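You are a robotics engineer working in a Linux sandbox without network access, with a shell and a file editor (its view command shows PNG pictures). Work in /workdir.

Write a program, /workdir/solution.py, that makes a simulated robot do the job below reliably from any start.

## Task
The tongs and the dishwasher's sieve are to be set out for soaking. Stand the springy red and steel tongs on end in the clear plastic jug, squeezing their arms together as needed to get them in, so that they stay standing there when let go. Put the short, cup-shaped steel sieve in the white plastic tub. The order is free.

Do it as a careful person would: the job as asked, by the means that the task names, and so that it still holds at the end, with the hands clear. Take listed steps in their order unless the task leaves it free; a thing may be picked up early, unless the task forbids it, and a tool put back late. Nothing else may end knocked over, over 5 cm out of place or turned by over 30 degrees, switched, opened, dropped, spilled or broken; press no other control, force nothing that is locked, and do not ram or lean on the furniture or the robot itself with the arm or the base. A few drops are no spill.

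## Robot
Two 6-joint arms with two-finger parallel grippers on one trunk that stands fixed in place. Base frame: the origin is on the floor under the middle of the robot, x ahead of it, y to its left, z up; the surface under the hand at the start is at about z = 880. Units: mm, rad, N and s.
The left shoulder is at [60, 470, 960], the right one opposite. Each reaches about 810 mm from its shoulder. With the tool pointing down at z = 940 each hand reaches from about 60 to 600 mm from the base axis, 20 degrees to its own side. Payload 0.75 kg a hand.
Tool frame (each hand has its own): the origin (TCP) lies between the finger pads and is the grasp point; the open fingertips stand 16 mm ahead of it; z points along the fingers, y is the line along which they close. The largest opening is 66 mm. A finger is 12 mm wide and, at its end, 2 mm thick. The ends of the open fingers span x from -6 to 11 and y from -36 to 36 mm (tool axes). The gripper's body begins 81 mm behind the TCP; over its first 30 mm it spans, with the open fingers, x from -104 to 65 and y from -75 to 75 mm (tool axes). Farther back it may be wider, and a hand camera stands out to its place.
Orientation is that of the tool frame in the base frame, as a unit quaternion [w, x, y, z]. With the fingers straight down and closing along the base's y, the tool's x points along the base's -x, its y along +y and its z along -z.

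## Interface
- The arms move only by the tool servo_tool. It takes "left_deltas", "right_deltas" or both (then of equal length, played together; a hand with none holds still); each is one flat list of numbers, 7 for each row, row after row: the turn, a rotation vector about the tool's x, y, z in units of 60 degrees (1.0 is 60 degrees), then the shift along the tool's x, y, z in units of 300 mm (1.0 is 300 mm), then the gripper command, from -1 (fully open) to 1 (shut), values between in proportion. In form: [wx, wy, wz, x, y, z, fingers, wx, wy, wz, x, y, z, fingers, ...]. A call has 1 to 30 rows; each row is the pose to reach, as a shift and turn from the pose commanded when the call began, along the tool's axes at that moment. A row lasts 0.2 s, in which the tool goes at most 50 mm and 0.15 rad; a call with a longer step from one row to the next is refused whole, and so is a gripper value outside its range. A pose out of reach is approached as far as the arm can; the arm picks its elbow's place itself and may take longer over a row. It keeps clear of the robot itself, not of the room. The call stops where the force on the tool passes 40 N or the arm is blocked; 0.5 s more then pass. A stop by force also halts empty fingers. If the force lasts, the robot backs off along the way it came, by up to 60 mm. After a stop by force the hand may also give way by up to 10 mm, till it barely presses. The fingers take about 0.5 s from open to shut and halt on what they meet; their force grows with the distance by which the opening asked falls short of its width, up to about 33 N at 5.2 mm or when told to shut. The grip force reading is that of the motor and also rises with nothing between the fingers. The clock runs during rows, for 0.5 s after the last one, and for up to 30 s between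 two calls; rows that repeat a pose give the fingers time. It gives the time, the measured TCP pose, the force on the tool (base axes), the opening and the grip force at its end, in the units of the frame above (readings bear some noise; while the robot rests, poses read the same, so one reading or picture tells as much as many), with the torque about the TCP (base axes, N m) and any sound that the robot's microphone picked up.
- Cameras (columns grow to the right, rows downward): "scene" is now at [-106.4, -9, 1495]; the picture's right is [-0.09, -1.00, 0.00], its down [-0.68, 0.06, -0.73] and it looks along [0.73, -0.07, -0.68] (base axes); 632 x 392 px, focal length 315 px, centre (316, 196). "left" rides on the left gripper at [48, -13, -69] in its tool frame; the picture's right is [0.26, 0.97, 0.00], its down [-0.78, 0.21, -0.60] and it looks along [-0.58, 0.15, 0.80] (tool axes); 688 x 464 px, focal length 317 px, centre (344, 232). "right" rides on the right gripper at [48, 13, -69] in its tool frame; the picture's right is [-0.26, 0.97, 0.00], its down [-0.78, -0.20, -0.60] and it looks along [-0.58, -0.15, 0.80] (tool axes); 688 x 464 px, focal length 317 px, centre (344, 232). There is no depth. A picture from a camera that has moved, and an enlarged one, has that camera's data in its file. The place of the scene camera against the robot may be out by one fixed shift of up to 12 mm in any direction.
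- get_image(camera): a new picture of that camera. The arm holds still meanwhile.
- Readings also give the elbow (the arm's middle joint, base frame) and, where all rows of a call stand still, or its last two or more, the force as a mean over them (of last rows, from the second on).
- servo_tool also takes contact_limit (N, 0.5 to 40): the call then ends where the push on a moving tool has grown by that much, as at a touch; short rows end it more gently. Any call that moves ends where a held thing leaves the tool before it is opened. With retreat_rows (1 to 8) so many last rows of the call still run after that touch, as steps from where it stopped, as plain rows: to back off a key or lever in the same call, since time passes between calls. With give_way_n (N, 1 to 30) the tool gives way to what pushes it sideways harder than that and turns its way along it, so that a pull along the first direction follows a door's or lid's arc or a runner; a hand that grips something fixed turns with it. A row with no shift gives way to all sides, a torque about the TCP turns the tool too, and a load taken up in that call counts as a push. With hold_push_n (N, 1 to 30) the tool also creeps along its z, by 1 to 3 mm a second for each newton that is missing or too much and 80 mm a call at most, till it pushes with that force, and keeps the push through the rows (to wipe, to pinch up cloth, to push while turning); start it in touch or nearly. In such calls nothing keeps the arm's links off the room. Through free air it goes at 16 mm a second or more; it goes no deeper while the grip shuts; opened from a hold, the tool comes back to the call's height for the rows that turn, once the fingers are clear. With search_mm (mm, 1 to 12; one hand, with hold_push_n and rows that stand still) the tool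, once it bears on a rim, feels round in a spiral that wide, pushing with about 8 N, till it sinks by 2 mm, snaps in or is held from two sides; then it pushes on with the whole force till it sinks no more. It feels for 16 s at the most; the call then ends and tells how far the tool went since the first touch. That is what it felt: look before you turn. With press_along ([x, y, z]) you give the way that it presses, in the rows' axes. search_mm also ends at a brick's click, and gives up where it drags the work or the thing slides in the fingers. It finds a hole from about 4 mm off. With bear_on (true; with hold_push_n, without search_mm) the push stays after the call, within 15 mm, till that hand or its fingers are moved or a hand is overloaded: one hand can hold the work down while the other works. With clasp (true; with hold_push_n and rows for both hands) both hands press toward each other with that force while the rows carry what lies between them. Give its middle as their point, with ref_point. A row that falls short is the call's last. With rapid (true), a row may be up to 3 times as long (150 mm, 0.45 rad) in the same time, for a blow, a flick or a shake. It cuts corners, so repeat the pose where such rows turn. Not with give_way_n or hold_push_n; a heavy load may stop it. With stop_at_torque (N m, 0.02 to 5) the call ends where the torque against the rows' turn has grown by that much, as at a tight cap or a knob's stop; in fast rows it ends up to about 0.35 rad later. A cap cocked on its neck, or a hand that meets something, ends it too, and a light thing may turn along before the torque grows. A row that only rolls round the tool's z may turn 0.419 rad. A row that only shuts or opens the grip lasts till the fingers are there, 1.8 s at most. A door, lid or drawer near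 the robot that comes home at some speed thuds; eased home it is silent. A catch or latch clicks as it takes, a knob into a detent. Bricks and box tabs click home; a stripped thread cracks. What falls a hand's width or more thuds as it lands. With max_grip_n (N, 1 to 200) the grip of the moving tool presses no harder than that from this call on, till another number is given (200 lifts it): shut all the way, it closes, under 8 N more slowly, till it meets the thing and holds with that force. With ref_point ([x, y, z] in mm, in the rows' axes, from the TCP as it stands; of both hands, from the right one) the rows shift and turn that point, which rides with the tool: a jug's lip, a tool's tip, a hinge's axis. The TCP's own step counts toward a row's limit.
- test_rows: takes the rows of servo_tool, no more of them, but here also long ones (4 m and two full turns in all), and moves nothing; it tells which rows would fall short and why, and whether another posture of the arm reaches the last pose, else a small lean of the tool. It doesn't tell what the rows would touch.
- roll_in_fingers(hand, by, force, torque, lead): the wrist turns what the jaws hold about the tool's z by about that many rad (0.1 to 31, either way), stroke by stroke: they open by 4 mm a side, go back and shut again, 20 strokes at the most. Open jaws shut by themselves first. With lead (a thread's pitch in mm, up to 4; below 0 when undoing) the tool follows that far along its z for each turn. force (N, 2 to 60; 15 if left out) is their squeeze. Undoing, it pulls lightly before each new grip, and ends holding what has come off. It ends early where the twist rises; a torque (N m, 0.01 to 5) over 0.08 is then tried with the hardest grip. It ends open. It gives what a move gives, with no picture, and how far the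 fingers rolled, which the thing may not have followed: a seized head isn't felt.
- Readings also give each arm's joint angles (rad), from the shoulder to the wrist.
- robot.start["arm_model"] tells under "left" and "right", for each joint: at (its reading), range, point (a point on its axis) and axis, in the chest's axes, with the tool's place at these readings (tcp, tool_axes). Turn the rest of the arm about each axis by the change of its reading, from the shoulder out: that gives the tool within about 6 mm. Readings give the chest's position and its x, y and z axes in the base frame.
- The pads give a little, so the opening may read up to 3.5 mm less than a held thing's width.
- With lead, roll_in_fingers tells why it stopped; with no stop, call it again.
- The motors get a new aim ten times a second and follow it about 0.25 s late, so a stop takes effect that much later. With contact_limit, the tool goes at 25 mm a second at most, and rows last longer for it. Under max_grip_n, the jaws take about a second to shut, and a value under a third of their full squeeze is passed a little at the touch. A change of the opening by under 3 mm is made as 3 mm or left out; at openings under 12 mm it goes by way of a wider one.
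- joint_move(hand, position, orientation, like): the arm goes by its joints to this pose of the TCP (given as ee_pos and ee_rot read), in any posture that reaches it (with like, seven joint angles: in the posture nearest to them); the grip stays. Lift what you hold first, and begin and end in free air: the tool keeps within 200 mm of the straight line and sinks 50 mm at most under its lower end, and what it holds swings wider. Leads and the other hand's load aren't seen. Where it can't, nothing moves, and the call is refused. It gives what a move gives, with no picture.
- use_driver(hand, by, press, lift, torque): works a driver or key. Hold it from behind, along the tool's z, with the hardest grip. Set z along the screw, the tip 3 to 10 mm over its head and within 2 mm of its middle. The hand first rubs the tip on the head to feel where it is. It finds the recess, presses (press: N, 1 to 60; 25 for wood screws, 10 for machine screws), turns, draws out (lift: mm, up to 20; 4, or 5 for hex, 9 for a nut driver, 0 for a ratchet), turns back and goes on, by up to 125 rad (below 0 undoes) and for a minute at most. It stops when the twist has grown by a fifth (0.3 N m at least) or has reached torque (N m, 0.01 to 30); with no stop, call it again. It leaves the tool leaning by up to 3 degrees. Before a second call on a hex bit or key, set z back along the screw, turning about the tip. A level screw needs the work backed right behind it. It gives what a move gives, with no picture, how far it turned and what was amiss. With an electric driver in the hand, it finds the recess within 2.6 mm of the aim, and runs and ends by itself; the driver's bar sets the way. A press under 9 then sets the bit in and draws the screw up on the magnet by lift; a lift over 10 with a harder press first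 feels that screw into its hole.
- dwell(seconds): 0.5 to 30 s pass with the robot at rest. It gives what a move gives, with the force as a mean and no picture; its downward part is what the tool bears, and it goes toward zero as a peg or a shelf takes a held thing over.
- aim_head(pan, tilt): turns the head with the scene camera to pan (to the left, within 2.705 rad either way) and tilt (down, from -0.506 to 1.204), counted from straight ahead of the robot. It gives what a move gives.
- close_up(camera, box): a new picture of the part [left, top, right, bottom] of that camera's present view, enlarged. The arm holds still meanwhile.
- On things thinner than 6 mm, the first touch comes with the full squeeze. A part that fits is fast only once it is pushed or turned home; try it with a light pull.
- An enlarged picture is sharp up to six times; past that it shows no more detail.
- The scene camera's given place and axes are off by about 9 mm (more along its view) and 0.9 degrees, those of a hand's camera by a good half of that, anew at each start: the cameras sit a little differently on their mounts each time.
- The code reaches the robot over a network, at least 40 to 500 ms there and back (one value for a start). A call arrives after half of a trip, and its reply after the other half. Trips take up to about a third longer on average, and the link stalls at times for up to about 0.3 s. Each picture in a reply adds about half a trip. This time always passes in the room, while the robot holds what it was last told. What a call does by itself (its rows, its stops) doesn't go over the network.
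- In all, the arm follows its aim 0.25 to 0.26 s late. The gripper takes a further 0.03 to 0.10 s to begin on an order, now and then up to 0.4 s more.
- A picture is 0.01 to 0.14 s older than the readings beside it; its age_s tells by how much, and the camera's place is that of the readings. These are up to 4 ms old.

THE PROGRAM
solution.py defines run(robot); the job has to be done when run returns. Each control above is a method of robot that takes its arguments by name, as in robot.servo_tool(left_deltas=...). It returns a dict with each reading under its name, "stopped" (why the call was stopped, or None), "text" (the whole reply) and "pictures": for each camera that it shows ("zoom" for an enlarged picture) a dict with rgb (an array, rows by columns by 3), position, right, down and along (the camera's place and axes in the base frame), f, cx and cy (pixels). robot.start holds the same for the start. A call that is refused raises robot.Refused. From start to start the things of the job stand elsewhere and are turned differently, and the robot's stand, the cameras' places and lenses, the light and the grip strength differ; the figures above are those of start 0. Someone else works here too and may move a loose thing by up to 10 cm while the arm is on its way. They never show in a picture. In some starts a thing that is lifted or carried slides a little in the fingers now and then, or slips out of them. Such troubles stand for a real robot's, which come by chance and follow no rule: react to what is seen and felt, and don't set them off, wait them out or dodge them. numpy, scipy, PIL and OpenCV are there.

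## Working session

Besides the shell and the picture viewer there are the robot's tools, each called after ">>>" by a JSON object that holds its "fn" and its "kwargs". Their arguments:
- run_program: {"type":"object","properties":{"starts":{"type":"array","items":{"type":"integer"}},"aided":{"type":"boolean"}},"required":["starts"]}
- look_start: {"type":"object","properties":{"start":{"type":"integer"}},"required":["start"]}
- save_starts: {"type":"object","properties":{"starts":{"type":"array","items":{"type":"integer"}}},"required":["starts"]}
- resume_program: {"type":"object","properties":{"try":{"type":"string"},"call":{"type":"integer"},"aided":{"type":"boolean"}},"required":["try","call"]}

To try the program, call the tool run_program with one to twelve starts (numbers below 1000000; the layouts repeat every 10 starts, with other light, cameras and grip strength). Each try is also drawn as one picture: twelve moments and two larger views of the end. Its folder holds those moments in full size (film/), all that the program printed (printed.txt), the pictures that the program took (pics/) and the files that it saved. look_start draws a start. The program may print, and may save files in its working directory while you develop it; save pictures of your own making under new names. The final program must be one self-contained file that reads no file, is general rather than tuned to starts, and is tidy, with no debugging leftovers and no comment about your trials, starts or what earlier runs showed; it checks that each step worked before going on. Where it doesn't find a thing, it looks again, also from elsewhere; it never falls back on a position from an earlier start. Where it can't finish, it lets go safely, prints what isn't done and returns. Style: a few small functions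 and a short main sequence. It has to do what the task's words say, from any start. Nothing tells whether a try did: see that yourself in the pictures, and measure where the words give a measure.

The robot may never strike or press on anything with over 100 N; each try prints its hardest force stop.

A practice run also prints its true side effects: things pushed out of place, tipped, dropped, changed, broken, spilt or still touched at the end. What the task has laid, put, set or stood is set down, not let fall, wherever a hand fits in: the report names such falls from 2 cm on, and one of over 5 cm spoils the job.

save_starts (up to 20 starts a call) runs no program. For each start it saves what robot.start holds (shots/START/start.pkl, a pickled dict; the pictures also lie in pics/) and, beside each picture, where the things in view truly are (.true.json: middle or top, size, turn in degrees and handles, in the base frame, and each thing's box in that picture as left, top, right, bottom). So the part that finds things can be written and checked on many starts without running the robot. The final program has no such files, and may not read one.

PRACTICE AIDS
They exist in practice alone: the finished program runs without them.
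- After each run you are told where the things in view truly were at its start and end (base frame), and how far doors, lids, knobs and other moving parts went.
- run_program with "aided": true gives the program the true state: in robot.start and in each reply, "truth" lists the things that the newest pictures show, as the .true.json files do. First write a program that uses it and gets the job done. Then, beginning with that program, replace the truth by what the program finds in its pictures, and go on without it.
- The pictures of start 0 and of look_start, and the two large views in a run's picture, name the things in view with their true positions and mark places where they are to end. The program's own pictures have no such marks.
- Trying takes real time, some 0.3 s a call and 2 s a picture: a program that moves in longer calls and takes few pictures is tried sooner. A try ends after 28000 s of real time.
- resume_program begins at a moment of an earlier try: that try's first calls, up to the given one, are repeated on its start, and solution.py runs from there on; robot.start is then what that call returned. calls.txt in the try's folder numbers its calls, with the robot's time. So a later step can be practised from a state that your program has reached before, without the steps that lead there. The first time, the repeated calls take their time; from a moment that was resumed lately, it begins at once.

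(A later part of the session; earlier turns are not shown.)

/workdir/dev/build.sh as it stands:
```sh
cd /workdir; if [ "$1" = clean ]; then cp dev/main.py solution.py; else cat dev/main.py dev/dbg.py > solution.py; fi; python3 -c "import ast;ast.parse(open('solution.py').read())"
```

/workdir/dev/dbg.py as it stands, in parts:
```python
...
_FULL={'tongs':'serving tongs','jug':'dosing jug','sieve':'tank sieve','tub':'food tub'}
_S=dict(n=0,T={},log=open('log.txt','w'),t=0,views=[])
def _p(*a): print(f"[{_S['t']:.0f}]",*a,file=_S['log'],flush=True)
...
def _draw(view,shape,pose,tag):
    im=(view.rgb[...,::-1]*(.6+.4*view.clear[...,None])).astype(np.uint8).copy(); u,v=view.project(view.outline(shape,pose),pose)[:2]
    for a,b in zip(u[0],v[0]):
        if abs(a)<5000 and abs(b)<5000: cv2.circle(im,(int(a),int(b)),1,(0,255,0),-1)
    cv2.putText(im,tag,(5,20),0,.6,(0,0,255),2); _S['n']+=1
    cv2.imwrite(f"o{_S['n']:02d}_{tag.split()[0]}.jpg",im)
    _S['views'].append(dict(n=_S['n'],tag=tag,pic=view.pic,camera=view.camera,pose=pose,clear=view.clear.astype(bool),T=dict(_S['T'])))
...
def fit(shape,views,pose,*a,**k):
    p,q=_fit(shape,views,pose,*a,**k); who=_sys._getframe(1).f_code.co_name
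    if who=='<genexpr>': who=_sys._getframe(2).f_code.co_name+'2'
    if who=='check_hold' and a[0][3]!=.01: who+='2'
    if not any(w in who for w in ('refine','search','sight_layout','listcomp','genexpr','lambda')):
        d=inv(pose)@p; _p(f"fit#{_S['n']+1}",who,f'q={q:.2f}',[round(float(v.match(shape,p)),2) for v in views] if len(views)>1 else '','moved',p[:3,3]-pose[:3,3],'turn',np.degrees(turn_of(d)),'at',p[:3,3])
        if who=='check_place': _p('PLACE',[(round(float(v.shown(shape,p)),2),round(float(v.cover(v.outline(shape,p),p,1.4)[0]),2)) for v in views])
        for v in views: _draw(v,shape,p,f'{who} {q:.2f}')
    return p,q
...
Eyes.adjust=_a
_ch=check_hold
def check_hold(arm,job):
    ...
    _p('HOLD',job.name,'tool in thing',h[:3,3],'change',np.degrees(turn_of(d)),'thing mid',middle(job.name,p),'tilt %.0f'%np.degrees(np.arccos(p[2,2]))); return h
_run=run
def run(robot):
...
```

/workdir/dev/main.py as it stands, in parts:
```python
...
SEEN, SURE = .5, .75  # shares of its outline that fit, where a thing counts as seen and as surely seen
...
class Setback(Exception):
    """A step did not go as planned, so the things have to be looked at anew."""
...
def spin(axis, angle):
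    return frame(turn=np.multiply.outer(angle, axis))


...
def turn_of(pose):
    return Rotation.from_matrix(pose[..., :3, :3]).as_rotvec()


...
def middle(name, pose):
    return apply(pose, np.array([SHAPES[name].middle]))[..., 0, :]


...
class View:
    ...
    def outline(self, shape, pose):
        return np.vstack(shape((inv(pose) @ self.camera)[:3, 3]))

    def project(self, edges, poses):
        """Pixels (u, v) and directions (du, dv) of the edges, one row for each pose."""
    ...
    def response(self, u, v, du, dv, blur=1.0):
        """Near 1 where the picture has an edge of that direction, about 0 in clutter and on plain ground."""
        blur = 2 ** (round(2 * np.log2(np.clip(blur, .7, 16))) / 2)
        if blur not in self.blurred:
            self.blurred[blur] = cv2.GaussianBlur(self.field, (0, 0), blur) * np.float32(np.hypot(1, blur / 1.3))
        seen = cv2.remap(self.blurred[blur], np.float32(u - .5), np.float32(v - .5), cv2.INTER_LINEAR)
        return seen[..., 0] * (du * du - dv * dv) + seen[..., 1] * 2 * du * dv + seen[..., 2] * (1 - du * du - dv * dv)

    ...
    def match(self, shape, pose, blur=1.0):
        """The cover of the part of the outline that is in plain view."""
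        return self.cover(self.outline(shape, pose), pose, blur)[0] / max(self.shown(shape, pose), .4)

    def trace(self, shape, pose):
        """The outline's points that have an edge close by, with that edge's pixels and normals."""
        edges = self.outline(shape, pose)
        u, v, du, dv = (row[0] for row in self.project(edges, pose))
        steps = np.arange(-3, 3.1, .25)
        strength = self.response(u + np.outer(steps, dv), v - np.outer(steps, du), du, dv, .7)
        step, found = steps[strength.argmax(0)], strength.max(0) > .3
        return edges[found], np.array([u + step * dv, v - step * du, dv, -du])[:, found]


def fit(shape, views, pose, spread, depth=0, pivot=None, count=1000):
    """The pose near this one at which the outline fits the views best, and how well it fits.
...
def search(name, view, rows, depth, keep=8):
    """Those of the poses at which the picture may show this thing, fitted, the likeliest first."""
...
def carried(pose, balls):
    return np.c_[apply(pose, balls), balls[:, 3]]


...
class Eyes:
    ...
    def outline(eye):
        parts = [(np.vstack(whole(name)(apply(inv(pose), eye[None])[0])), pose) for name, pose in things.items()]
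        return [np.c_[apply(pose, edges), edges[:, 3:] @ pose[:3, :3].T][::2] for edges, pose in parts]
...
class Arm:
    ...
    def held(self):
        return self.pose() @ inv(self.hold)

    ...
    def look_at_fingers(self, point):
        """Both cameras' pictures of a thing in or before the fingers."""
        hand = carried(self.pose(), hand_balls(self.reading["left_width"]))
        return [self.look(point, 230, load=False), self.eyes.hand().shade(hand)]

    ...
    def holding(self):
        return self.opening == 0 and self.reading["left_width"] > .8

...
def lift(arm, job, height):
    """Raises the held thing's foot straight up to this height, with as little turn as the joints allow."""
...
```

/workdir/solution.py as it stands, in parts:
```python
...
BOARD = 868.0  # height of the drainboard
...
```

```bash
cd /workdir && sed -n 620,900p dev/main.py
```

```text
    return spots @ tips_down(np.outer(first, 1 - s) + np.outer(last, s), .5 * x[:, 3:]), cost


# opening: of the fingers, to go round the thing; load: the held thing as balls; held: its outline in the grip.
Job = namedtuple("Job", "name vessel opening widths grasp entry lift foot load held play cameras")
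JOBS = [
    Job("sieve", "tub", 28, (.8, 6.5), bail_grasp, tub_entry, 80, np.array([[0, 0, 0]]),
        np.array([(x, y, 20, 24) for x in (-14, 14) for y in (-14, 14)] + [(0, 0, 45, 42)], float), whole("sieve"),
        [6, 3, 6, .15, .15, .08], 2),
    Job("tongs", "jug", 54, (12, 20), arms_grasp, jug_entry, 120, np.array([[237, 0, 9]]),
        np.array([(x, 0, 9, 14) for x in range(0, 240, 23)], float), lambda eye: tongs_outline(eye, -.012),
        [8, 2, 5, .02, .22, .02], 1),
]


def without(things, name):
    return {key: pose for key, pose in things.items() if key != name}


def plan(job, things, hold=None, joints=None):
    """The best grasp (unless the thing is held already) and the thing's poses on its way into the vessel."""
    others, balls = without(things, job.name), hand_balls(job.opening)

    def choose(x):
        grasp, cost = job.grasp(np.tanh(x[:, 4:])) if hold is None else (hold[None], 0)
        entry, more = job.entry(np.tanh(x[:, :4]), things[job.vessel])
        return grasp, entry, cost + more

    def score(x):
        grasp, entry, cost = choose(x)
        way = entry @ grasp[:, None]
        tools = np.concatenate([way, way[:, -1:] @ slide(Z, -BACK)], 1)
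        if hold is None:
            pick = things[job.name] @ grasp
            tools = np.concatenate([np.stack([pick @ slide(Z, -BACK), pick, slide(Z, job.lift) @ pick], 1), tools], 1)
            cost += crowding(clearance(pick, balls, {job.name: things[job.name]}), 4)
        q = inverse(tools)
        cost += (strain(q) + crowding(clearance(tools, balls, others), 6)).sum(1)
        aside = np.arctan2(way[:, 0, 1, 3], way[:, 0, 0, 3] + 100) - np.arctan2(way[:, 0, 1, 2], way[:, 0, 0, 2])
        cost += 4 * np.maximum(1.05 - aside, 0) ** 2  # the hand keeps out of the scene camera's line of sight
        cost += .1 * (np.diff(q, axis=1) ** 2).sum((1, 2)) + (0 if hold is None else .3 * ((q[:, 0] - joints) ** 2).sum(1))
        return -cost

    best = max((optimise(score, 7 if hold is None else 4, 8, 500) for _ in range(3)), key=lambda x: score(x[None])[0])
    if score(best[None])[0] < -60:
        raise Setback(f"the arm has no way to bring the {job.name} into the {job.vessel}")
    grasp, entry, _ = choose(best[None])
    return grasp[0], entry[0]


# ---------------------------------------------------------------- looking

PARK = frame([300, 430, 1150]) @ pointing(0, 0)
CLOSE = [3, 3, 1, .01, .01, .03]  # how far a thing that nobody moved may be from where it was seen


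def viewpoint(point, tilt, roll, things):
    """A tool pose from which the hand camera looks at this point, high above the things."""
    turn, back = (grid.ravel() for grid in np.meshgrid(np.linspace(-.7, .7, 15), np.arange(280, 450, 20)))
    aim = frame(point)
    tools = aim @ pointing(bearing(aim) + turn, tilt, roll) @ slide([.42, -.13, -.9], back) @ frame(-MOUNT[:3, 3])
    tools[:, 2, 3] = np.maximum(tools[:, 2, 3], BOARD + 200)
    cost = strain(inverse(tools)) + crowding(clearance(tools, hand_balls(OPEN), things), 40) + turn ** 2 + back / 300
    return tools[cost.argmin()]


def overviews(arm, things):
    """Pictures of the whole drainboard: from the head, then from the hand at two places."""
    yield arm.look([540, 100, BOARD + 70], 480)
    for x in () if arm.holding() else (440, 640):
        arm.travel(viewpoint([x, 110, BOARD + 60], .4, 0, things), things)
        view = arm.eyes.hand()
        arm.travel(PARK, things)
        yield view


def inspect(arm, name, pose, depth):
    """How well the thing fits an enlarged picture near this pose, with the pose found and the picture."""
    view = arm.look(middle(name, pose), 200 if name != "tongs" else 240)
    pose, quality = refine(name, [view], pose, CLOSE if is_flat(pose) else [3, 3, 3, .08, .03, .03], depth)
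    return quality, pose, view


def find(arm, name, things, depth=2):
    """Looks where the thing was and, if in doubt, everywhere; notes its pose and gives the picture."""
    def belief(sighting):
        quality, pose, _ = sighting
        return quality + .15 * (name in things and norm(middle(name, pose) - middle(name, things[name])) < 40)

    found = [inspect(arm, name, things[name], depth)] if name in things else []
    for view in () if found and found[0][0] > SURE else overviews(arm, things):
        rows = chain(lying(name), standing(things["jug"]) if name == "tongs" else ())
        for pose, quality in search(name, view, rows, depth)[:3]:
            found.append(inspect(arm, name, pose, depth) if view.joints is None else (quality - .15, pose, view))
        if max(map(belief, found)) > .6:
            break
    _, pose, view = best = max(found, key=belief)
    if belief(best) < .6:
        raise Setback(f"no sight of the {name}")
    things[name] = pose
    return view


def is_done(arm, job, things):
    """Finds the vessel and the thing, and tells whether its foot is down in there."""
    for name in (job.vessel, job.name):
        find(arm, name, things)
        things[name] = level(things[name]) if is_flat(things[name]) else things[name]
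    x, y, z = apply(inv(things[job.vessel]) @ things[job.name], job.foot)[0]
    return np.hypot(x, y) < 50 and z < 45


def survey(arm, things):
    """Finds the things, then views them from the hand in several postures to calibrate."""
    sightings = []
    for name in SHAPES:
        view = find(arm, name, things, depth=12)
        sightings.append((view, {name: view.trace(whole(name), things[name])}))
    arm.eyes.adjust(sightings, things)
    for name, tilt, roll, doubt in (("sieve", .25, 0, .06), ("jug", .5, 0, .02), ("tub", .95, 1.5, .02), ("tub", 1.1, 2.8, .02)):
        arm.travel(viewpoint(middle(name, things[name]), tilt, roll, things), things)
        sightings.append(sight_layout(arm.eyes, arm.eyes.hand(), things, doubt))
        arm.eyes.adjust(sightings, things)
    return True


# ---------------------------------------------------------------- the job

def withdraw(arm, things):
    """Lets go, backs away from whatever is near and parks the arm out of sight."""
    if arm.opening == 0:
        arm.grip(OPEN)
    tool = arm.pose()
    if tool[2, 3] < BOARD + 250:
        arm.straight(slide(Z, 12) @ tool @ slide(Z, -12), slide(Z, 45) @ tool @ slide(Z, -BACK), pace=16)
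    arm.opening = OPEN
    if gap(arm.pose(), PARK)[0] > 30:
        arm.travel(PARK, things)


def check_place(arm, name, pose):
    """Looks whether the thing still lies there, as far as the hand lets it be seen."""
    shape, views = whole(name), arm.look_at_fingers(middle(name, pose))
    seen, _ = fit(shape, views, pose, [20, 20, 1.5, .003, .003, .05])
    lacking = sum(.5 * view.shown(shape, seen) - view.cover(view.outline(shape, seen), seen, 1.4)[0] for view in views)
    if gap(seen, pose)[0] > 10 or lacking > .25:
        raise Setback(f"the {name}: no longer seen at the same place")


def pick(arm, job, things):
    """Has a close look at the thing and grips it."""
    grasp, _ = plan(job, things)
    arm.travel(things[job.name] @ grasp @ slide(Z, -BACK), things)
    pose, quality = fit(whole(job.name), [arm.eyes.hand()], things[job.name], [3, 3, 1.5, .005, .005, .04])
    if quality < SEEN:
        raise Setback(f"the hand camera does not find the {job.name} where expected")
    things[job.name], arm.opening = pose, job.opening
    for back, within in ((30, 6), (0, 2)):
        arm.straight(pose @ grasp @ slide(Z, -back), within=within)
        check_place(arm, job.name, pose)
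    arm.grip(0)
    if not job.widths[0] < arm.reading["left_width"] < job.widths[1]:
        arm.grip(job.opening)
        raise Setback(f"the fingers did not shut on the {job.name} as they should")
    arm.hold = inv(pose) @ arm.pose()


def fit_hold(job, views, pose, tool):
    """The pose of a held thing, which may have slid from this one, and how well it fits."""
    same, quality = fit(job.held, views, pose, [2.5, 2.5, 2.5, .01, .01, .01], pivot=tool)
    turns = tool @ spin(Y, job.play[4] * np.array([0, 0, 2, -2, 4, -4])) @ inv(tool)
    slides = [fit(job.held, views, turn @ pose, job.play, pivot=tool) for turn in turns if quality < SURE]
    slid, better = max(slides, key=lambda f: f[1], default=(pose, 0))
    return (slid, better) if better > max(quality, .2) + .13 else (same if quality > SEEN else pose, quality)


def check_hold(arm, job):
    """Notes how the thing lies in the fingers now, and tells whether it was seen there."""
    if not arm.holding():
        raise Setback(f"the {job.name} slipped out")
    views = arm.look_at_fingers(middle(job.name, arm.held()))[:job.cameras]
    pose, quality = fit_hold(job, views, arm.held(), arm.pose())
    arm.hold = inv(pose) @ arm.pose()
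    arm.load = carried(inv(arm.hold), job.load)
    return quality > .4


def lift(arm, job, height):
    """Raises the held thing's foot straight up to this height, with as little turn as the joints allow."""
    foot = apply(arm.held(), job.foot)[0]

    def raised(x):
        return frame(np.maximum(foot, [-np.inf, -np.inf, BOARD + height]), .1 * x) @ frame(-foot) @ arm.pose()

    arm.straight(raised(optimise(lambda x: -strain(inverse(raised(x))) - (x * x).sum(1), 3)), pace=16, within=10)
    check_hold(arm, job)


def lower(arm, job, things):
    """Carries the thing over its vessel and down to its floor, looking at both on the way."""
    vessel, entry = things[job.vessel], plan(job, things, arm.hold, arm.joints())[1]
    arm.travel(entry[0] @ arm.hold, without(things, job.name), within=7)
    for pose, below, pace, within in zip(entry, entry[1:], (12, 12, 7), (7, 7, np.inf)):
        before = arm.hold
        if not check_hold(arm, job):
            raise Setback(f"no clear sight of the {job.name} in the fingers")
        find(arm, job.vessel, things)
        if gap(vessel, things[job.vessel])[0] > 12:
            raise Setback(f"the {job.vessel} has moved")
        if gap(before, arm.hold)[1] > .25:
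            raise Setback(f"the {job.name} turned in the fingers")
        if norm(apply(inv(arm.hold), job.foot) - apply(inv(before), job.foot)) > 12:
            arm.straight(pose @ arm.hold, within=7)
        arm.straight(below @ arm.hold, pace=pace, within=within)


def put_back(arm, job, things, first):
    """Sets the thing down where it lay, so that it turns on its foot back into the first hold."""
    tool, slid, s = things[job.name] @ first, inv(arm.hold) @ first, np.linspace(1, 0, 5)[:, None]
    feet = apply(tool @ frame(s * slid[:3, 3], s * turn_of(slid)) @ inv(first), job.foot)[:, 0]
    way = frame(feet[-1] - feet) @ tool
    arm.travel(slide(Z, 50) @ way[0], without(things, job.name))
    arm.straight(*way)
    arm.hold = first


def transfer(arm, job, things):
    """Brings the thing into its vessel; where that keeps failing, it is put back."""
    pick(arm, job, things)
    first, height = arm.hold, job.lift
    for tries in range(7):
        try:
            lift(arm, job, height)
            if tries < 4:
                lower(arm, job, things)
            else:
                put_back(arm, job, things, first)
            things[job.name] = arm.held()
            return arm.grip(job.opening)
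        except Setback as trouble:
            if not arm.holding():
                raise
            print(trouble)
            height = SHAPES[job.vessel].solids[0][-1] + 15


def work(arm, things, job):
    """Tells whether the job is seen to be done; if not, looks what is in the way and has a go at it."""
    if is_done(arm, job, things):
        return True
    for name in SHAPES:
        if name not in (job.name, job.vessel):
            with suppress(Setback):
                find(arm, name, things)
    transfer(arm, job, things)


def persist(tries, step, arm, things, *details):
    """Repeats a step, each time from the parked arm, until it reports success."""
    for _ in range(tries):
        try:
            withdraw(arm, things)
            if step(arm, things, *details):
                return True
        except (Setback, arm.robot.Refused) as trouble:
            print(trouble)
    return False


def run(robot):
    arm, things = Arm(robot, Eyes(robot)), {}
    ready = persist(3, survey, arm, things)
    for job in JOBS:
        if not (ready and persist(8, work, arm, things, job)):
            print(f"Not done: the {job.name} into the {job.vessel}")
    with suppress(Setback, robot.Refused):
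        withdraw(arm, things)
```

```bash
cd /workdir && cat dev/t_h4.py dev/t_h5.py; cat dev/t_h3.py; cat dev/summ.py; cat dev/f.sh
```

```text
import sys,pickle,numpy as np
from main import *
def mk(v):
    V=View(v['pic']); V.camera=v['camera']; V.clear=v['clear'].astype(np.float32); V.field*=V.clear[...,None]; return V
D=pickle.load(open('holds.pkl','rb')); out=[]; r=np.random.default_rng(int(sys.argv[1]))
for i in range(int(sys.argv[1]),len(D),2):
    d=D[i]
    if d['s']=='014/55' and d['j']: continue
    job=JOBS[d['j']]; views=[mk(v) for v in d['v']]; tool=views[1].camera@inv(MOUNT)
    for a in (0,r.choice([-1,1])*r.uniform(.15,1.1 if d['j'] else .45)):
        piv=tool@slide(Z,8); pose=piv@spin(Y,a)@inv(piv)@d['pose']
        C=[pose,fit(job.held, views, pose, [2.5, 2.5, 2.5, .01, .01, .01], pivot=tool)[0]]
        for vs in (views,views[:1]):
            for t in (0,2,-2,4,-4):
                C.append(fit(job.held,vs,tool@spin(Y,job.play[4]*t)@inv(tool)@pose,job.play,pivot=tool)[0])
        feats=[]
        for p in C:
            f=[]
            for V in views:
                u,v,du,dv=V.project(V.outline(job.held,p),p)
                f.append(np.array([np.hypot(np.gradient(u[0]),np.gradient(v[0])),cv2.remap(V.clear,np.float32(u),np.float32(v),0)[0],V.response(u,v,du,dv)[0],V.response(u,v,du,dv,2)[0]],np.float32))
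            feats.append(f)
        out.append(dict(i=i,j=d['j'],s=d['s'],n=d['n'],a=a,t=d['t']['tilt'],ref=d['pose'],C=np.array(C),f=feats))
pickle.dump(out,open(f'/tmp/e{sys.argv[1]}.pkl','wb'))
import pickle,numpy as np,sys
from main import *
O=sum([pickle.load(open(f'/tmp/e{i}.pkl','rb')) for i in (0,1)],[])
tilt=lambda p:np.degrees(np.arccos(p[...,2,2]))
def run(px,base,gain,floor,use,show=False,b=2):
    R={}
    for o in O:
        e=np.array([sum((np.minimum(x[0]/px,1)*x[1]*(np.minimum(4*x[b],1)-base)).mean() for x in f) for f in o['f']])
        k=use[np.argmax(e[use])]; k=k if e[k]>max(e[1],floor)+gain else 1
        err=abs(tilt(o['C'][k])-o['t'])
        if abs(tilt(o['ref'])-o['t'])<4: err=np.degrees(gap(o['C'][k],o['ref'])[1])
        R.setdefault((o['j'],o['a']!=0),[]).append((err,e[k],k!=1))
        if show and (err>(8 if o['j'] else 12) or e[k]<.12): print(o['j'],o['s'],o['n'],'a %.0f err %.0f k%d e %.2f same %.2f'%(np.degrees(o['a']),err,k,e[k],e[1]))
    s=''
    for k,v in sorted(R.items()):
        v=np.array(v); bad=v[:,0]>(8 if k[0] else 12); s+=f" | {k[0]}{'p' if k[1] else ' '} bad {bad.sum()} (e<={v[bad,1].max() if bad.any() else 0:.2f}) good e>={np.percentile(v[~bad,1],0):.2f}"
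    print(px,base,gain,floor,len(use),b,s)
ALL=np.arange(2,12)
if __name__=='__main__':
  for px in (4,8):
    for base in (.2,.35):
        for gain in (.08,.15): run(px,base,gain,0,ALL)
  run(6,.3,.1,0,ALL[:5]); run(6,.3,.1,0,ALL[5:]); run(6,.3,.1,0,ALL); run(6,.3,.1,0,ALL,b=3)
import pickle,numpy as np
o=sorted(sum([pickle.load(open(f'/tmp/h{i}.pkl','rb')) for i in (0,1)],[]))
for j in (0,1):
    A=np.array([r[3:] for r in o if r[0]==j]); print(j,len(A),'err',np.percentile(abs(A[:,3]),[50,90,97]).round(1),'q',np.percentile(A[:,4],[0,3,10,50]).round(2))
for r in o:
    if abs(r[6])>4.5 or r[7]<.45: print(*r[:3],'tilt',r[3],'shown %.2f prior %.0f now %.0f q %.2f (%.2f %.2f)'%r[4:])
import sys,glob,re
for d in sorted(glob.glob(f'/workdir/runs/{sys.argv[1]}_start*'),key=lambda p:int(p.split('start')[1])):
    L=open(d+'/log.txt').read().split('\n'); ev=[]
    for l in L:
        if 'STOP' in l: ev.append(l[:150])
        elif 'SOUND' in l: ev.append(l.split(']')[0]+'] '+l.split("heard:")[-1].strip(" ']"))
        elif 'HOLD' in l:
            ch=[float(v) for v in l.split('change [')[1].split(']')[0].split()]
            if max(map(abs,ch))>4: ev.append(l.split(' tool')[0]+' '+str(ch))
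        elif 'Error' in l: ev.append(l)
    q={}
    for l in L:
        m=re.search(r'fit#\d+ (\S+) q=(\S+)',l)
        if m: q.setdefault(m[1],[]).append(float(m[2]))
    print(d.split('/')[-1],L[-2].split(']')[0]+']','| '.join(ev))
    if len(sys.argv)>2: print('    ',' '.join(f"{k.replace('confirm_','')}:{min(v):.2f}-{max(v):.2f}" for k,v in q.items()))
grep -v '^\[[0-9]*\] \(adjust\|fit#[0-9]* check_hold2\)' /workdir/runs/$1_start$2/log.txt | cut -c1-${5:-150} | awk -F'[][]' -v a=$3 -v b=$4 '$2>=a && $2<=b'
```

```bash
cd /workdir && cp dev/main.py dev/main_021.py && python3 - <<'E'
s=open('dev/main.py').read()
a=s.index('def fit_hold'); b=s.index('def lift(')
s=s[:a]+'''def fit_hold(job, views, pose, tool):
    """The pose of a held thing, which may have slid from this one, and whether it is really seen there."""
    def evidence(pose):
        return np.average([view.evidence(job.held, pose) for view in views], weights=[1, job.trust])

    same, quality = fit(job.held, views, pose, [2.5, 2.5, 2.5, .01, .01, .01], pivot=tool)
    if quality < SURE:
        guesses = tool @ spin(Y, job.play[4] * np.array([0, 2, -2, 4, -4])) @ inv(tool) @ pose
        slid = max((fit(job.held, views[:n], guess, job.play, pivot=tool)[0] for guess in guesses for n in (1, 2)), key=evidence)
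        if evidence(slid) > max(evidence(same), 0) + .06:
            return slid, True
    return (same if quality > SEEN else pose), evidence(same) > .02


def check_hold(arm, job):
    """Notes how the thing lies in the fingers now, and tells whether it was seen there."""
    if not arm.holding():
        raise Setback(f"the {job.name} slipped out")
    pose, seen = fit_hold(job, arm.look_at_fingers(middle(job.name, arm.held())), arm.held(), arm.pose())
    arm.hold = inv(pose) @ arm.pose()
    arm.load = carried(inv(arm.hold), job.load)
    return seen


'''+s[b:]
s=s.replace('''    def trace(self, shape, pose):''','''    def evidence(self, shape, pose):
        """How much speaks for an outline, or against it; hidden and foreshortened parts count for little."""
        u, v, du, dv = self.project(self.outline(shape, pose), pose)
        spacing = np.hypot(np.gradient(u[0]), np.gradient(v[0]))
        weight = np.minimum(spacing / 4, 1) * cv2.remap(self.clear, np.float32(u), np.float32(v), cv2.INTER_NEAREST)
        return np.mean(weight * (np.minimum(4 * self.response(u, v, du, dv), 1) - .25))

    def trace(self, shape, pose):''')
s=s.replace('load held play cameras")','load held play trust")').replace("[6, 3, 6, .15, .15, .08], 2)","[6, 3, 6, .15, .15, .08], 1)").replace("[8, 2, 5, .02, .22, .02], 1)","[8, 2, 5, .02, .22, .02], .25)")
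open('dev/main.py','w').write(s)
d=open('dev/dbg.py').read()
d=d.replace('''    if who=='check_hold' and a[0][3]!=.01: who+='2'
''','')
d=d.replace("for w in ('refine',","for w in ('fit_hold','refine',")
a=d.index('_ch=check_hold'); b=d.index('_run=run')
d=d[:a]+'''_fh=fit_hold
def fit_hold(job,views,pose,tool):
    p,ok=_fh(job,views,pose,tool); ev=lambda p:[round(float(v.evidence(job.held,p)),2) for v in views]
    q=np.mean([v.match(job.held,p) for v in views])
    _p(f"fit#{_S['n']+1}",'check_hold',f'q={q:.2f}','seen' if ok else 'UNSEEN','ev',ev(p),'prior',ev(pose))
    for v in views: _draw(v,job.held,p,f'check_hold {q:.2f}')
    return p,ok
_ch=check_hold
def check_hold(arm,job):
    hold=arm.hold; ok=_ch(arm,job); h=arm.hold; d=hold@inv(h); p=arm.pose()@inv(h)
    T=_S['T'].get(_FULL[job.name],{})
    _p('HOLD',job.name,'tool in thing',h[:3,3],'change',np.degrees(turn_of(d)),'thing mid',middle(job.name,p),'tilt %.0f'%np.degrees(np.arccos(p[2,2])),'true',T.get('tilt')); return ok
'''+d[b:]
open('dev/dbg.py','w').write(d)
t=open('dev/summ.py').read().replace("elif 'Error' in l","elif 'Error' in l or 'UNSEEN' in l")
open('dev/summ.py','w').write(t)
E
cat dev/t_h2.py; sh dev/build.sh
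```

```text
import sys,pickle,numpy as np
from main import *
def mk(v):
    V=View(v['pic']); V.camera=v['camera']; V.clear=v['clear'].astype(np.float32); V.field*=V.clear[...,None]; return V
tilt=lambda p:np.degrees(np.arccos(p[2,2]))
D=pickle.load(open('holds.pkl','rb'))[int(sys.argv[1])::2]; out=[]
for d in D:
    job=JOBS[d['j']]; views=[mk(v) for v in d['v']]; tool=views[1].camera@inv(MOUNT)
    p,q=fit_hold(job,views[:job.cameras],d['pose'],tool)
    out.append((d['j'],d['s'],d['n'],d['t']['tilt'],views[0].shown(job.held,p),tilt(d['pose'])-d['t']['tilt'],tilt(p)-d['t']['tilt'],q,*[v.match(job.held,p) for v in views]))
pickle.dump(out,open(f'/tmp/h{sys.argv[1]}.pkl','wb'))
```

>>> {"fn": "run_program", "kwargs": {"starts": [296,318,266,57,30,284,207,217,10,254], "aided": true}}

```text
start 296: the program ran to its end; ended at 219 s after 116 calls; force stops 0; side effects: none; picture: runs/022_start296/film.png
truly, at the start (base frame, mm): serving tongs middle [336.0, 50.0, 877.0], turned -90.0 degrees; dosing jug middle [560.0, -54.0, 938.0], turned -90.0 degrees; tank sieve middle [427.0, 21.0, 912.0], turned 53.0 degrees; food tub middle [667.0, 119.0, 900.0], turned -13.0 degrees; tongs' arm middle [370.0, 50.0, 876.0], turned to -0.0 degrees (shut 0.0, open 15.0)
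truly, at the end (base frame, mm): serving tongs middle [560.0, -2.0, 989.0], turned -66.0 degrees; dosing jug middle [560.0, -54.0, 938.0], turned -90.0 degrees; tank sieve middle [662.0, 122.0, 916.0], turned 94.0 degrees; food tub middle [667.0, 119.0, 900.0], turned -13.0 degrees; spray gun trigger middle [745.0, 427.0, 1181.0], turned to -0.0 degrees (shut 0.0, open 7.0); spray gun middle [745.0, 397.0, 1162.0], turned to 0.0 degrees (shut -35.0, open 35.0); swivel spout middle [746.0, 480.0, 1167.0], turned to 0.0 degrees (shut -50.0, open 4.0)
truly, parts that move: tongs' arm turns from 0 (shut) to 15 (open) degrees: -0 at the start, -0 to 15 on the way, -0 at the end; spray gun turns from -35 (shut) to 35 (open) degrees: 0 at the start, 0 to 0 on the way, 0 at the end; swivel spout turns from -50 (shut) to 4 (open) degrees: 0 at the start, 0 to 0 on the way, 0 at the end; spray gun trigger turns from 0 (shut) to 7 (open) degrees: -0 at the start, -0 to -0 on the way, -0 at the end; cold tap head turns from 0 (shut) to 90 (open) degrees: 0 at the start, 0 to 0 on the way, 0 at the end; spout valve turns from 0 (shut) to 90 (open) degrees: 90 at the start, 90 to 90 on the way, 90 at the end; spray hose turns from -40 (shut) to 40 (open) degrees: 0 at the start, 0 to 0 on the way, 0 at the end

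start 318: the program ran to its end; ended at 243 s after 128 calls; force stops 0; side effects: none; picture: runs/022_start318/film.png
truly, at the start (base frame, mm): serving tongs middle [336.0, 50.0, 877.0], turned -90.0 degrees; dosing jug middle [650.0, -43.0, 938.0], turned 32.0 degrees; tank sieve middle [448.0, 42.0, 912.0], turned 177.0 degrees; food tub middle [719.0, 134.0, 900.0], turned 0.0 degrees; tongs' arm middle [370.0, 50.0, 876.0], turned to -0.0 degrees (shut 0.0, open 15.0)
truly, at the end (base frame, mm): serving tongs middle [631.0, -23.0, 990.0], turned -58.0 degrees; dosing jug middle [650.0, -43.0, 938.0], turned 32.0 degrees; tank sieve middle [707.0, 138.0, 916.0], turned 173.0 degrees; food tub middle [719.0, 134.0, 900.0], turned 0.0 degrees; spray gun trigger middle [745.0, 427.0, 1181.0], turned to -0.0 degrees (shut 0.0, open 7.0); spray gun middle [745.0, 397.0, 1162.0], turned to 0.0 degrees (shut -35.0, open 35.0); swivel spout middle [746.0, 480.0, 1167.0], turned to 0.0 degrees (shut -50.0, open 4.0)
truly, parts that move: tongs' arm turns from 0 (shut) to 15 (open) degrees: -0 at the start, -0 to 15 on the way, 0.1 at the end; spray gun trigger turns from 0 (shut) to 7 (open) degrees: -0 at the start, -0 to -0 on the way, -0 at the end; spray gun turns from -35 (shut) to 35 (open) degrees: 0 at the start, 0 to 0 on the way, 0 at the end; swivel spout turns from -50 (shut) to 4 (open) degrees: 0 at the start, 0 to 0 on the way, 0 at the end; cold tap head turns from 0 (shut) to 90 (open) degrees: 0 at the start, 0 to 0 on the way, 0 at the end; spout valve turns from 0 (shut) to 90 (open) degrees: 90 at the start, 90 to 90 on the way, 90 at the end; spray hose turns from -40 (shut) to 40 (open) degrees: 0 at the start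, 0 to 0 on the way, 0 at the end

start 266: the program ran to its end; ended at 224 s after 130 calls; force stops 0; side effects: none; picture: runs/022_start266/film.png
truly, at the start (base frame, mm): serving tongs middle [336.0, 50.0, 877.0], turned -90.0 degrees; dosing jug middle [560.0, -54.0, 938.0], turned -90.0 degrees; tank sieve middle [427.0, 21.0, 912.0], turned 53.0 degrees; food tub middle [667.0, 119.0, 900.0], turned -13.0 degrees; tongs' arm middle [370.0, 50.0, 876.0], turned to -0.0 degrees (shut 0.0, open 15.0)
truly, at the end (base frame, mm): serving tongs middle [567.0, -5.0, 989.0], turned -80.0 degrees; dosing jug middle [560.0, -54.0, 938.0], turned -90.0 degrees; tank sieve middle [675.0, 119.0, 916.0], turned 115.0 degrees; food tub middle [667.0, 119.0, 900.0], turned -13.0 degrees
truly, parts that move: tongs' arm turns from 0 (shut) to 15 (open) degrees: -0 at the start, -0 to 15 on the way, 0.1 at the end; spray gun trigger turns from 0 (shut) to 7 (open) degrees: -0 at the start, -0 to -0 on the way, -0 at the end; spray gun turns from -35 (shut) to 35 (open) degrees: 0 at the start, 0 to 0 on the way, 0 at the end; swivel spout turns from -50 (shut) to 4 (open) degrees: 0 at the start, 0 to 0 on the way, 0 at the end; cold tap head turns from 0 (shut) to 90 (open) degrees: 0 at the start, 0 to 0 on the way, 0 at the end; spout valve turns from 0 (shut) to 90 (open) degrees: 90 at the start, 90 to 90 on the way, 90 at the end; spray hose turns from -40 (shut) to 40 (open) degrees: 0 at the start, 0 to 0 on the way, 0 at the end
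the tongs: no longer seen at the same place

start 57: the program ran to its end; ended at 202 s after 115 calls; force stops 0; side effects: none; picture: runs/022_start57/film.png
truly, at the start (base frame, mm): serving tongs middle [404.0, 198.0, 877.0], turned -92.0 degrees; dosing jug middle [539.0, 58.0, 938.0], turned 170.0 degrees; tank sieve middle [511.0, 215.0, 912.0], turned 64.0 degrees; food tub middle [719.0, 186.0, 900.0], turned 178.0 degrees; tongs' arm middle [438.0, 198.0, 876.0], turned to -0.0 degrees (shut 0.0, open 15.0); fork drawer middle [396.0, -557.0, 737.0], slid to 0.0 (shut 0.0, open 368.0)
truly, at the end (base frame, mm): serving tongs middle [555.0, 85.0, 990.0], turned -57.0 degrees; dosing jug middle [539.0, 58.0, 938.0], turned 170.0 degrees; tank sieve middle [717.0, 188.0, 916.0], turned 1.0 degrees; food tub middle [719.0, 186.0, 900.0], turned 178.0 degrees; fork drawer middle [396.0, -557.0, 737.0], slid to 0.0 (shut 0.0, open 368.0)
truly, parts that move: tongs' arm turns from 0 (shut) to 15 (open) degrees: -0 at the start, -0 to 15 on the way, 0.2 at the end; fork drawer slides from 0 (shut) to 368 (open) mm: 0 at the start, 0 to 0 on the way, 0 at the end; spray gun turns from -35 (shut) to 35 (open) degrees: 0 at the start, 0 to 0 on the way, 0 at the end; swivel spout turns from -50 (shut) to 4 (open) degrees: 0 at the start, 0 to 0 on the way, 0 at the end; spray hose turns from -40 (shut) to 40 (open) degrees: 0 at the start, 0 to 0 on the way, 0 at the end; cold tap head turns from 0 (shut) to 90 (open) degrees: 0 at the start, 0 to 0 on the way, 0 at the end

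start 30: the program ran to its end; ended at 223 s after 138 calls; force stops 0; side effects: none; picture: runs/022_start30/film.png
truly, at the start (base frame, mm): serving tongs middle [336.0, 150.0, 877.0], turned -90.0 degrees; dosing jug middle [654.0, 56.0, 938.0], turned -144.0 degrees; tank sieve middle [441.0, 100.0, 912.0], turned 70.0 degrees; food tub middle [719.0, 227.0, 900.0], turned 177.0 degrees; tongs' arm middle [370.0, 150.0, 876.0], turned to -0.0 degrees (shut 0.0, open 15.0); fork drawer middle [396.0, -557.0, 737.0], slid to 0.0 (shut 0.0, open 368.0)
truly, at the end (base frame, mm): serving tongs middle [662.0, 96.0, 989.0], turned -50.0 degrees; dosing jug middle [654.0, 55.0, 938.0], turned -144.0 degrees; tank sieve middle [711.0, 222.0, 916.0], turned 116.0 degrees; food tub middle [719.0, 227.0, 900.0], turned 177.0 degrees; fork drawer middle [396.0, -557.0, 737.0], slid to 0.0 (shut 0.0, open 368.0)
truly, parts that move: tongs' arm turns from 0 (shut) to 15 (open) degrees: -0 at the start, -0 to 15 on the way, 0.3 at the end; fork drawer slides from 0 (shut) to 368 (open) mm: 0 at the start, 0 to 0 on the way, 0 at the end; spray gun turns from -35 (shut) to 35 (open) degrees: 0 at the start, 0 to 0 on the way, 0 at the end; swivel spout turns from -50 (shut) to 4 (open) degrees: 0 at the start, 0 to 0 on the way, 0 at the end; spray hose turns from -40 (shut) to 40 (open) degrees: 0 at the start, 0 to 0 on the way, 0 at the end; cold tap head turns from 0 (shut) to 90 (open) degrees: 0 at the start, 0 to 0 on the way, 0 at the end

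start 284: the program ran to its end; ended at 236 s after 131 calls; force stops 0; side effects: none; picture: runs/022_start284/film.png
truly, at the start (base frame, mm): serving tongs middle [336.0, 100.0, 877.0], turned -90.0 degrees; dosing jug middle [451.0, 48.0, 938.0], turned 174.0 degrees; tank sieve middle [477.0, 196.0, 912.0], turned -89.0 degrees; food tub middle [648.0, 115.0, 900.0], turned 114.0 degrees; tongs' arm middle [370.0, 100.0, 876.0], turned to -0.0 degrees (shut 0.0, open 15.0)
truly, at the end (base frame, mm): serving tongs middle [456.0, 73.0, 989.0], turned -40.0 degrees; dosing jug middle [451.0, 48.0, 938.0], turned 174.0 degrees; tank sieve middle [651.0, 121.0, 916.0], turned -45.0 degrees; food tub middle [648.0, 115.0, 900.0], turned 114.0 degrees; tongs' arm middle [434.0, 48.0, 989.0], turned to 0.2 degrees (shut 0.0, open 15.0); spray gun middle [745.0, 447.0, 1162.0], turned to 0.0 degrees (shut -35.0, open 35.0); spray gun trigger middle [745.0, 477.0, 1181.0], turned to -0.0 degrees (shut 0.0, open 7.0); swivel spout middle [746.0, 530.0, 1167.0], turned to 0.0 degrees (shut -50.0, open 4.0)
truly, parts that move: tongs' arm turns from 0 (shut) to 15 (open) degrees: -0 at the start, -0 to 15 on the way, 0.2 at the end; spray gun turns from -35 (shut) to 35 (open) degrees: 0 at the start, 0 to 0 on the way, 0 at the end; spray gun trigger turns from 0 (shut) to 7 (open) degrees: -0 at the start, -0 to -0 on the way, -0 at the end; spout valve turns from 0 (shut) to 90 (open) degrees: 90 at the start, 90 to 90 on the way, 90 at the end; swivel spout turns from -50 (shut) to 4 (open) degrees: 0 at the start, 0 to 0 on the way, 0 at the end; cold tap head turns from 0 (shut) to 90 (open) degrees: 0 at the start, 0 to 0 on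 the way, 0 at the end
the hand camera does not find the sieve where expected

start 207: the program ran to its end; ended at 204 s after 115 calls; force stops 0; side effects: none; picture: runs/022_start207/film.png
truly, at the start (base frame, mm): serving tongs middle [404.0, 198.0, 877.0], turned -92.0 degrees; dosing jug middle [539.0, 58.0, 938.0], turned 170.0 degrees; tank sieve middle [511.0, 215.0, 912.0], turned 64.0 degrees; food tub middle [719.0, 186.0, 900.0], turned 178.0 degrees; tongs' arm middle [438.0, 198.0, 876.0], turned to -0.0 degrees (shut 0.0, open 15.0); fork drawer middle [396.0, -557.0, 737.0], slid to 0.0 (shut 0.0, open 368.0)
truly, at the end (base frame, mm): serving tongs middle [556.0, 85.0, 989.0], turned -58.0 degrees; dosing jug middle [539.0, 58.0, 938.0], turned 170.0 degrees; tank sieve middle [710.0, 188.0, 916.0], turned 116.0 degrees; food tub middle [719.0, 186.0, 900.0], turned 178.0 degrees; fork drawer middle [396.0, -557.0, 737.0], slid to 0.0 (shut 0.0, open 368.0); spray gun middle [745.0, 497.0, 1162.0], turned to 0.0 degrees (shut -35.0, open 35.0)
truly, parts that move: tongs' arm turns from 0 (shut) to 15 (open) degrees: -0 at the start, -0 to 15 on the way, 0.2 at the end; fork drawer slides from 0 (shut) to 368 (open) mm: 0 at the start, 0 to 0 on the way, 0 at the end; spray gun turns from -35 (shut) to 35 (open) degrees: 0 at the start, 0 to 0 on the way, 0 at the end; swivel spout turns from -50 (shut) to 4 (open) degrees: 0 at the start, 0 to 0 on the way, 0 at the end; spout valve turns from 0 (shut) to 90 (open) degrees: 90 at the start, 90 to 90 on the way, 90 at the end; spray hose turns from -40 (shut) to 40 (open) degrees: 0 at the start, 0 to 0 on the way, 0 at the end; cold tap head turns from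 0 (shut) to 90 (open) degrees: 0 at the start, 0 to 0 on the way, 0 at the end

start 217: the program ran to its end; ended at 207 s after 129 calls; force stops 0; side effects: none; picture: runs/022_start217/film.png
truly, at the start (base frame, mm): serving tongs middle [404.0, 198.0, 877.0], turned -92.0 degrees; dosing jug middle [539.0, 58.0, 938.0], turned 170.0 degrees; tank sieve middle [511.0, 215.0, 912.0], turned 64.0 degrees; food tub middle [719.0, 186.0, 900.0], turned 178.0 degrees; tongs' arm middle [438.0, 198.0, 876.0], turned to -0.0 degrees (shut 0.0, open 15.0); fork drawer middle [396.0, -557.0, 737.0], slid to 0.0 (shut 0.0, open 368.0)
truly, at the end (base frame, mm): serving tongs middle [537.0, 152.0, 989.0], turned -43.0 degrees; dosing jug middle [531.0, 128.0, 938.0], turned 170.0 degrees; tank sieve middle [713.0, 184.0, 916.0], turned 117.0 degrees; food tub middle [719.0, 186.0, 900.0], turned 178.0 degrees; tongs' arm middle [514.0, 128.0, 989.0], turned to 0.3 degrees (shut 0.0, open 15.0); fork drawer middle [396.0, -557.0, 737.0], slid to 0.0 (shut 0.0, open 368.0); spray gun middle [745.0, 497.0, 1162.0], turned to 0.0 degrees (shut -35.0, open 35.0)
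truly, parts that move: tongs' arm turns from 0 (shut) to 15 (open) degrees: -0 at the start, -0 to 15 on the way, 0.3 at the end; fork drawer slides from 0 (shut) to 368 (open) mm: 0 at the start, 0 to 0 on the way, 0 at the end; spray gun turns from -35 (shut) to 35 (open) degrees: 0 at the start, 0 to 0 on the way, 0 at the end; spout valve turns from 0 (shut) to 90 (open) degrees: 90 at the start, 90 to 90 on the way, 90 at the end; spray hose turns from -40 (shut) to 40 (open) degrees: 0 at the start, 0 to 0 on the way, 0 at the end; cold tap head turns from 0 (shut) to 90 (open) degrees: 0 at the start, 0 to 0 on the way, 0 at the end

start 10: the program ran to its end; ended at 244 s after 120 calls; force stops 0; side effects: none; picture: runs/022_start10/film.png
truly, at the start (base frame, mm): serving tongs middle [336.0, 150.0, 877.0], turned -90.0 degrees; dosing jug middle [654.0, 56.0, 938.0], turned -144.0 degrees; tank sieve middle [441.0, 100.0, 912.0], turned 70.0 degrees; food tub middle [719.0, 227.0, 900.0], turned 177.0 degrees; tongs' arm middle [370.0, 150.0, 876.0], turned to -0.0 degrees (shut 0.0, open 15.0); fork drawer middle [396.0, -557.0, 737.0], slid to 0.0 (shut 0.0, open 368.0)
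truly, at the end (base frame, mm): serving tongs middle [596.0, 124.0, 989.0], turned -41.0 degrees; dosing jug middle [595.0, 86.0, 938.0], turned -143.0 degrees; tank sieve middle [712.0, 225.0, 916.0], turned 115.0 degrees; food tub middle [719.0, 227.0, 900.0], turned 177.0 degrees; fork drawer middle [396.0, -557.0, 737.0], slid to 0.0 (shut 0.0, open 368.0)
truly, parts that move: tongs' arm turns from 0 (shut) to 15 (open) degrees: -0 at the start, -0 to 15 on the way, 0.1 at the end; fork drawer slides from 0 (shut) to 368 (open) mm: 0 at the start, 0 to 0 on the way, 0 at the end; spray gun turns from -35 (shut) to 35 (open) degrees: 0 at the start, 0 to 0 on the way, 0 at the end; swivel spout turns from -50 (shut) to 4 (open) degrees: 0 at the start, 0 to 0 on the way, 0 at the end; hot tap head turns from 0 (shut) to 90 (open) degrees: 0 at the start, 0 to 0 on the way, 0 at the end; spray hose turns from -40 (shut) to 40 (open) degrees: 0 at the start, 0 to 0 on the way, 0 at the end; cold tap head turns from 0 (shut) to 90 (open) degrees: 0 at the start, 0 to 0 on the way, 0 at the end

start 254: the program ran to its end; ended at 257 s after 128 calls; force stops 0; side effects: none; picture: runs/022_start254/film.png
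truly, at the start (base frame, mm): serving tongs middle [336.0, 100.0, 877.0], turned -90.0 degrees; dosing jug middle [451.0, 48.0, 938.0], turned 174.0 degrees; tank sieve middle [477.0, 196.0, 912.0], turned -89.0 degrees; food tub middle [648.0, 115.0, 900.0], turned 114.0 degrees; tongs' arm middle [370.0, 100.0, 876.0], turned to -0.0 degrees (shut 0.0, open 15.0)
truly, at the end (base frame, mm): serving tongs middle [455.0, 71.0, 989.0], turned -38.0 degrees; dosing jug middle [452.0, 47.0, 938.0], turned 174.0 degrees; tank sieve middle [644.0, 121.0, 916.0], turned -55.0 degrees; food tub middle [648.0, 115.0, 900.0], turned 114.0 degrees; tongs' arm middle [434.0, 46.0, 989.0], turned to 0.2 degrees (shut 0.0, open 15.0); spray gun middle [745.0, 447.0, 1162.0], turned to 0.0 degrees (shut -35.0, open 35.0); spray gun trigger middle [745.0, 477.0, 1181.0], turned to -0.0 degrees (shut 0.0, open 7.0); swivel spout middle [746.0, 530.0, 1167.0], turned to 0.0 degrees (shut -50.0, open 4.0)
truly, parts that move: tongs' arm turns from 0 (shut) to 15 (open) degrees: -0 at the start, -0 to 15 on the way, 0.2 at the end; spray gun turns from -35 (shut) to 35 (open) degrees: 0 at the start, 0 to 0 on the way, 0 at the end; spray gun trigger turns from 0 (shut) to 7 (open) degrees: -0 at the start, -0 to -0 on the way, -0 at the end; swivel spout turns from -50 (shut) to 4 (open) degrees: 0 at the start, 0 to 0 on the way, 0 at the end; cold tap head turns from 0 (shut) to 90 (open) degrees: 0 at the start, 0 to 0 on the way, 0 at the end
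the hand camera does not find the sieve where expected
```

```bash
cd /workdir && python3 dev/summ.py 022; for s in 296 318 266 57 30 284 207 217 10 254; do echo == $s; grep -h 'HOLD tongs\|check_hold' runs/022_start$s/log.txt | python3 -c "
import sys,re
L=sys.stdin.read().split('\n'); o=[]
for a,b in zip(L,L[1:]):
    if 'HOLD tongs' in b: o.append(re.search(r'q=(\S+)',a)[1]+' '+re.search(r'ev (\[.*?\])',a)[1]+' '+b.split('tilt')[1].replace('true ','/'))
print(' | '.join(o))"; done
```

```text
022_start10 [232] [170] thud| [175] HOLD tongs [-0.3, 21.6, -0.5]
022_start30 [214] [146] thud| [171] HOLD tongs [-0.5, -8.5, 0.2]| [188] HOLD tongs [0.0, -4.1, -0.7]
022_start57 [193] [142] thud| [163] HOLD tongs [0.1, 7.8, 0.2]
022_start207 [194] [143] thud
022_start217 [197] [149] thud
022_start254 [245] [123] HOLD sieve [-2.6, -4.6, -6.3]| [185] thud
022_start266 [222] [90] HOLD sieve [1.3, 2.5, 5.0]| [98] HOLD sieve [5.1, -3.1, -6.3]| [168] thud| [173] HOLD tongs [0.7, 9.4, 0.3]
022_start284 [226] [112] HOLD sieve [-0.0, 25.9, -0.3]| [120] HOLD sieve [5.4, -1.2, -0.0]| [168] thud| [173] HOLD tongs [-0.3, 34.4, 1.2]
022_start296 [210] [96] HOLD sieve [7.7, 22.9, -14.1]| [152] thud
022_start318 [239] [172] thud| [197] HOLD tongs [0.1, 7.4, 0.5]
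== 296
0.81 [0.4, 0.44]  3 /4 | 0.84 [0.53, 0.47]  121 /122 | 0.81 [0.51, 0.41]  112 /113 | 0.77 [0.46, 0.42]  107 /108
== 318
0.76 [0.4, 0.4]  1 /0 | 0.82 [0.5, 0.46]  127 /128 | 0.76 [0.42, 0.4]  114 /114 | 0.67 [0.32, 0.38]  108 /108
== 266
0.83 [0.42, 0.48]  10 /10 | 0.81 [0.51, 0.43]  123 /123 | 0.75 [0.48, 0.32]  115 /115 | 0.75 [0.46, 0.35]  109 /109
== 57
0.82 [0.41, 0.29]  1 /1 | 0.78 [0.35, 0.38]  105 /105 | 0.81 [0.38, 0.38]  96 /97 | 0.79 [0.35, 0.39]  97 /98
== 30
0.82 [0.4, 0.27]  1 /1 | 0.73 [0.43, 0.31]  111 /111 | 0.74 [0.42, 0.33]  113 /113 | 0.67 [0.31, 0.36]  103 /102
== 284
0.75 [0.36, 0.23]  35 /33 | 0.53 [0.38, 0.05]  118 /118 | 0.51 [0.29, 0.07]  112 /113 | 0.32 [0.04, 0.1]  107 /105
== 207
0.89 [0.41, 0.31]  1 /1 | 0.77 [0.39, 0.25]  96 /97 | 0.79 [0.37, 0.28]  97 /97 | 0.78 [0.39, 0.26]  97 /97
== 217
0.88 [0.41, 0.32]  0 /0 | 0.77 [0.44, 0.24]  95 /96 | 0.83 [0.39, 0.32]  94 /95 | 0.82 [0.38, 0.3]  97 /97
== 10
0.67 [0.4, 0.14]  22 /24 | 0.53 [0.16, 0.09]  113 /114 | 0.60 [0.14, 0.15]  106 /107 | 0.44 [0.08, 0.09]  100 /102
== 254
0.82 [0.41, 0.33]  1 /0 | 0.61 [0.08, 0.29]  99 /99 | 0.68 [0.12, 0.36]  99 /100 | 0.66 [0.13, 0.31]  101 /102
```

```bash
cd /workdir && cat > dev/blind.py <<'E'

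# ---- test harness: the head camera misses one thing while it lies on the drainboard
_ins=inspect
def inspect(arm,name,pose,depth):
    q,p,v=_ins(arm,name,pose,depth)
    y=round(arm.robot.start['truth'][0]['centre'][0]) if False else 0
    if name==_S['blind'] and p[2,3]<BOARD+30 and not _S.get('picked'): q*=.3
    return q,p,v
_pick=pick
def pick(arm,job,things):
    _pick(arm,job,things)
    if job.name==_S['blind'] or job.vessel==_S['blind']: _S['picked']=True
_run2=run
def run(robot):
    j=[t for t in robot.start['truth'] if t['name']=='dosing jug'][0]['centre'][0]
    _S['blind']='sieve' if j<500 else 'tongs' if j<550 else 'jug' if j<600 else 'tub'
    print('blind',_S['blind']); _run2(robot)
E
sh dev/build.sh && cat dev/blind.py >> solution.py; grep -n "thud" -B2 -A2 runs/022_start207/log.txt | cut -c1-170
```

```text
80-[139] PLACE [(0.8, 0.77), (0.53, 0.39)]
81-[143]    truth serving tongs [419.0, 197.0, 877.0] -85.0 0 [868.0, 886.0]
82:[143] SOUND 82 ['heard: thud']
83-[144] grip calls 82-83  at [419.9 274.1 884.6] w 16.2 gf 31.4 F [2.5, 1.9, 10.3]
84-[148]    truth serving tongs [419.0, 198.0, 986.0] -85.0 1 [976.0, 997.0]
```

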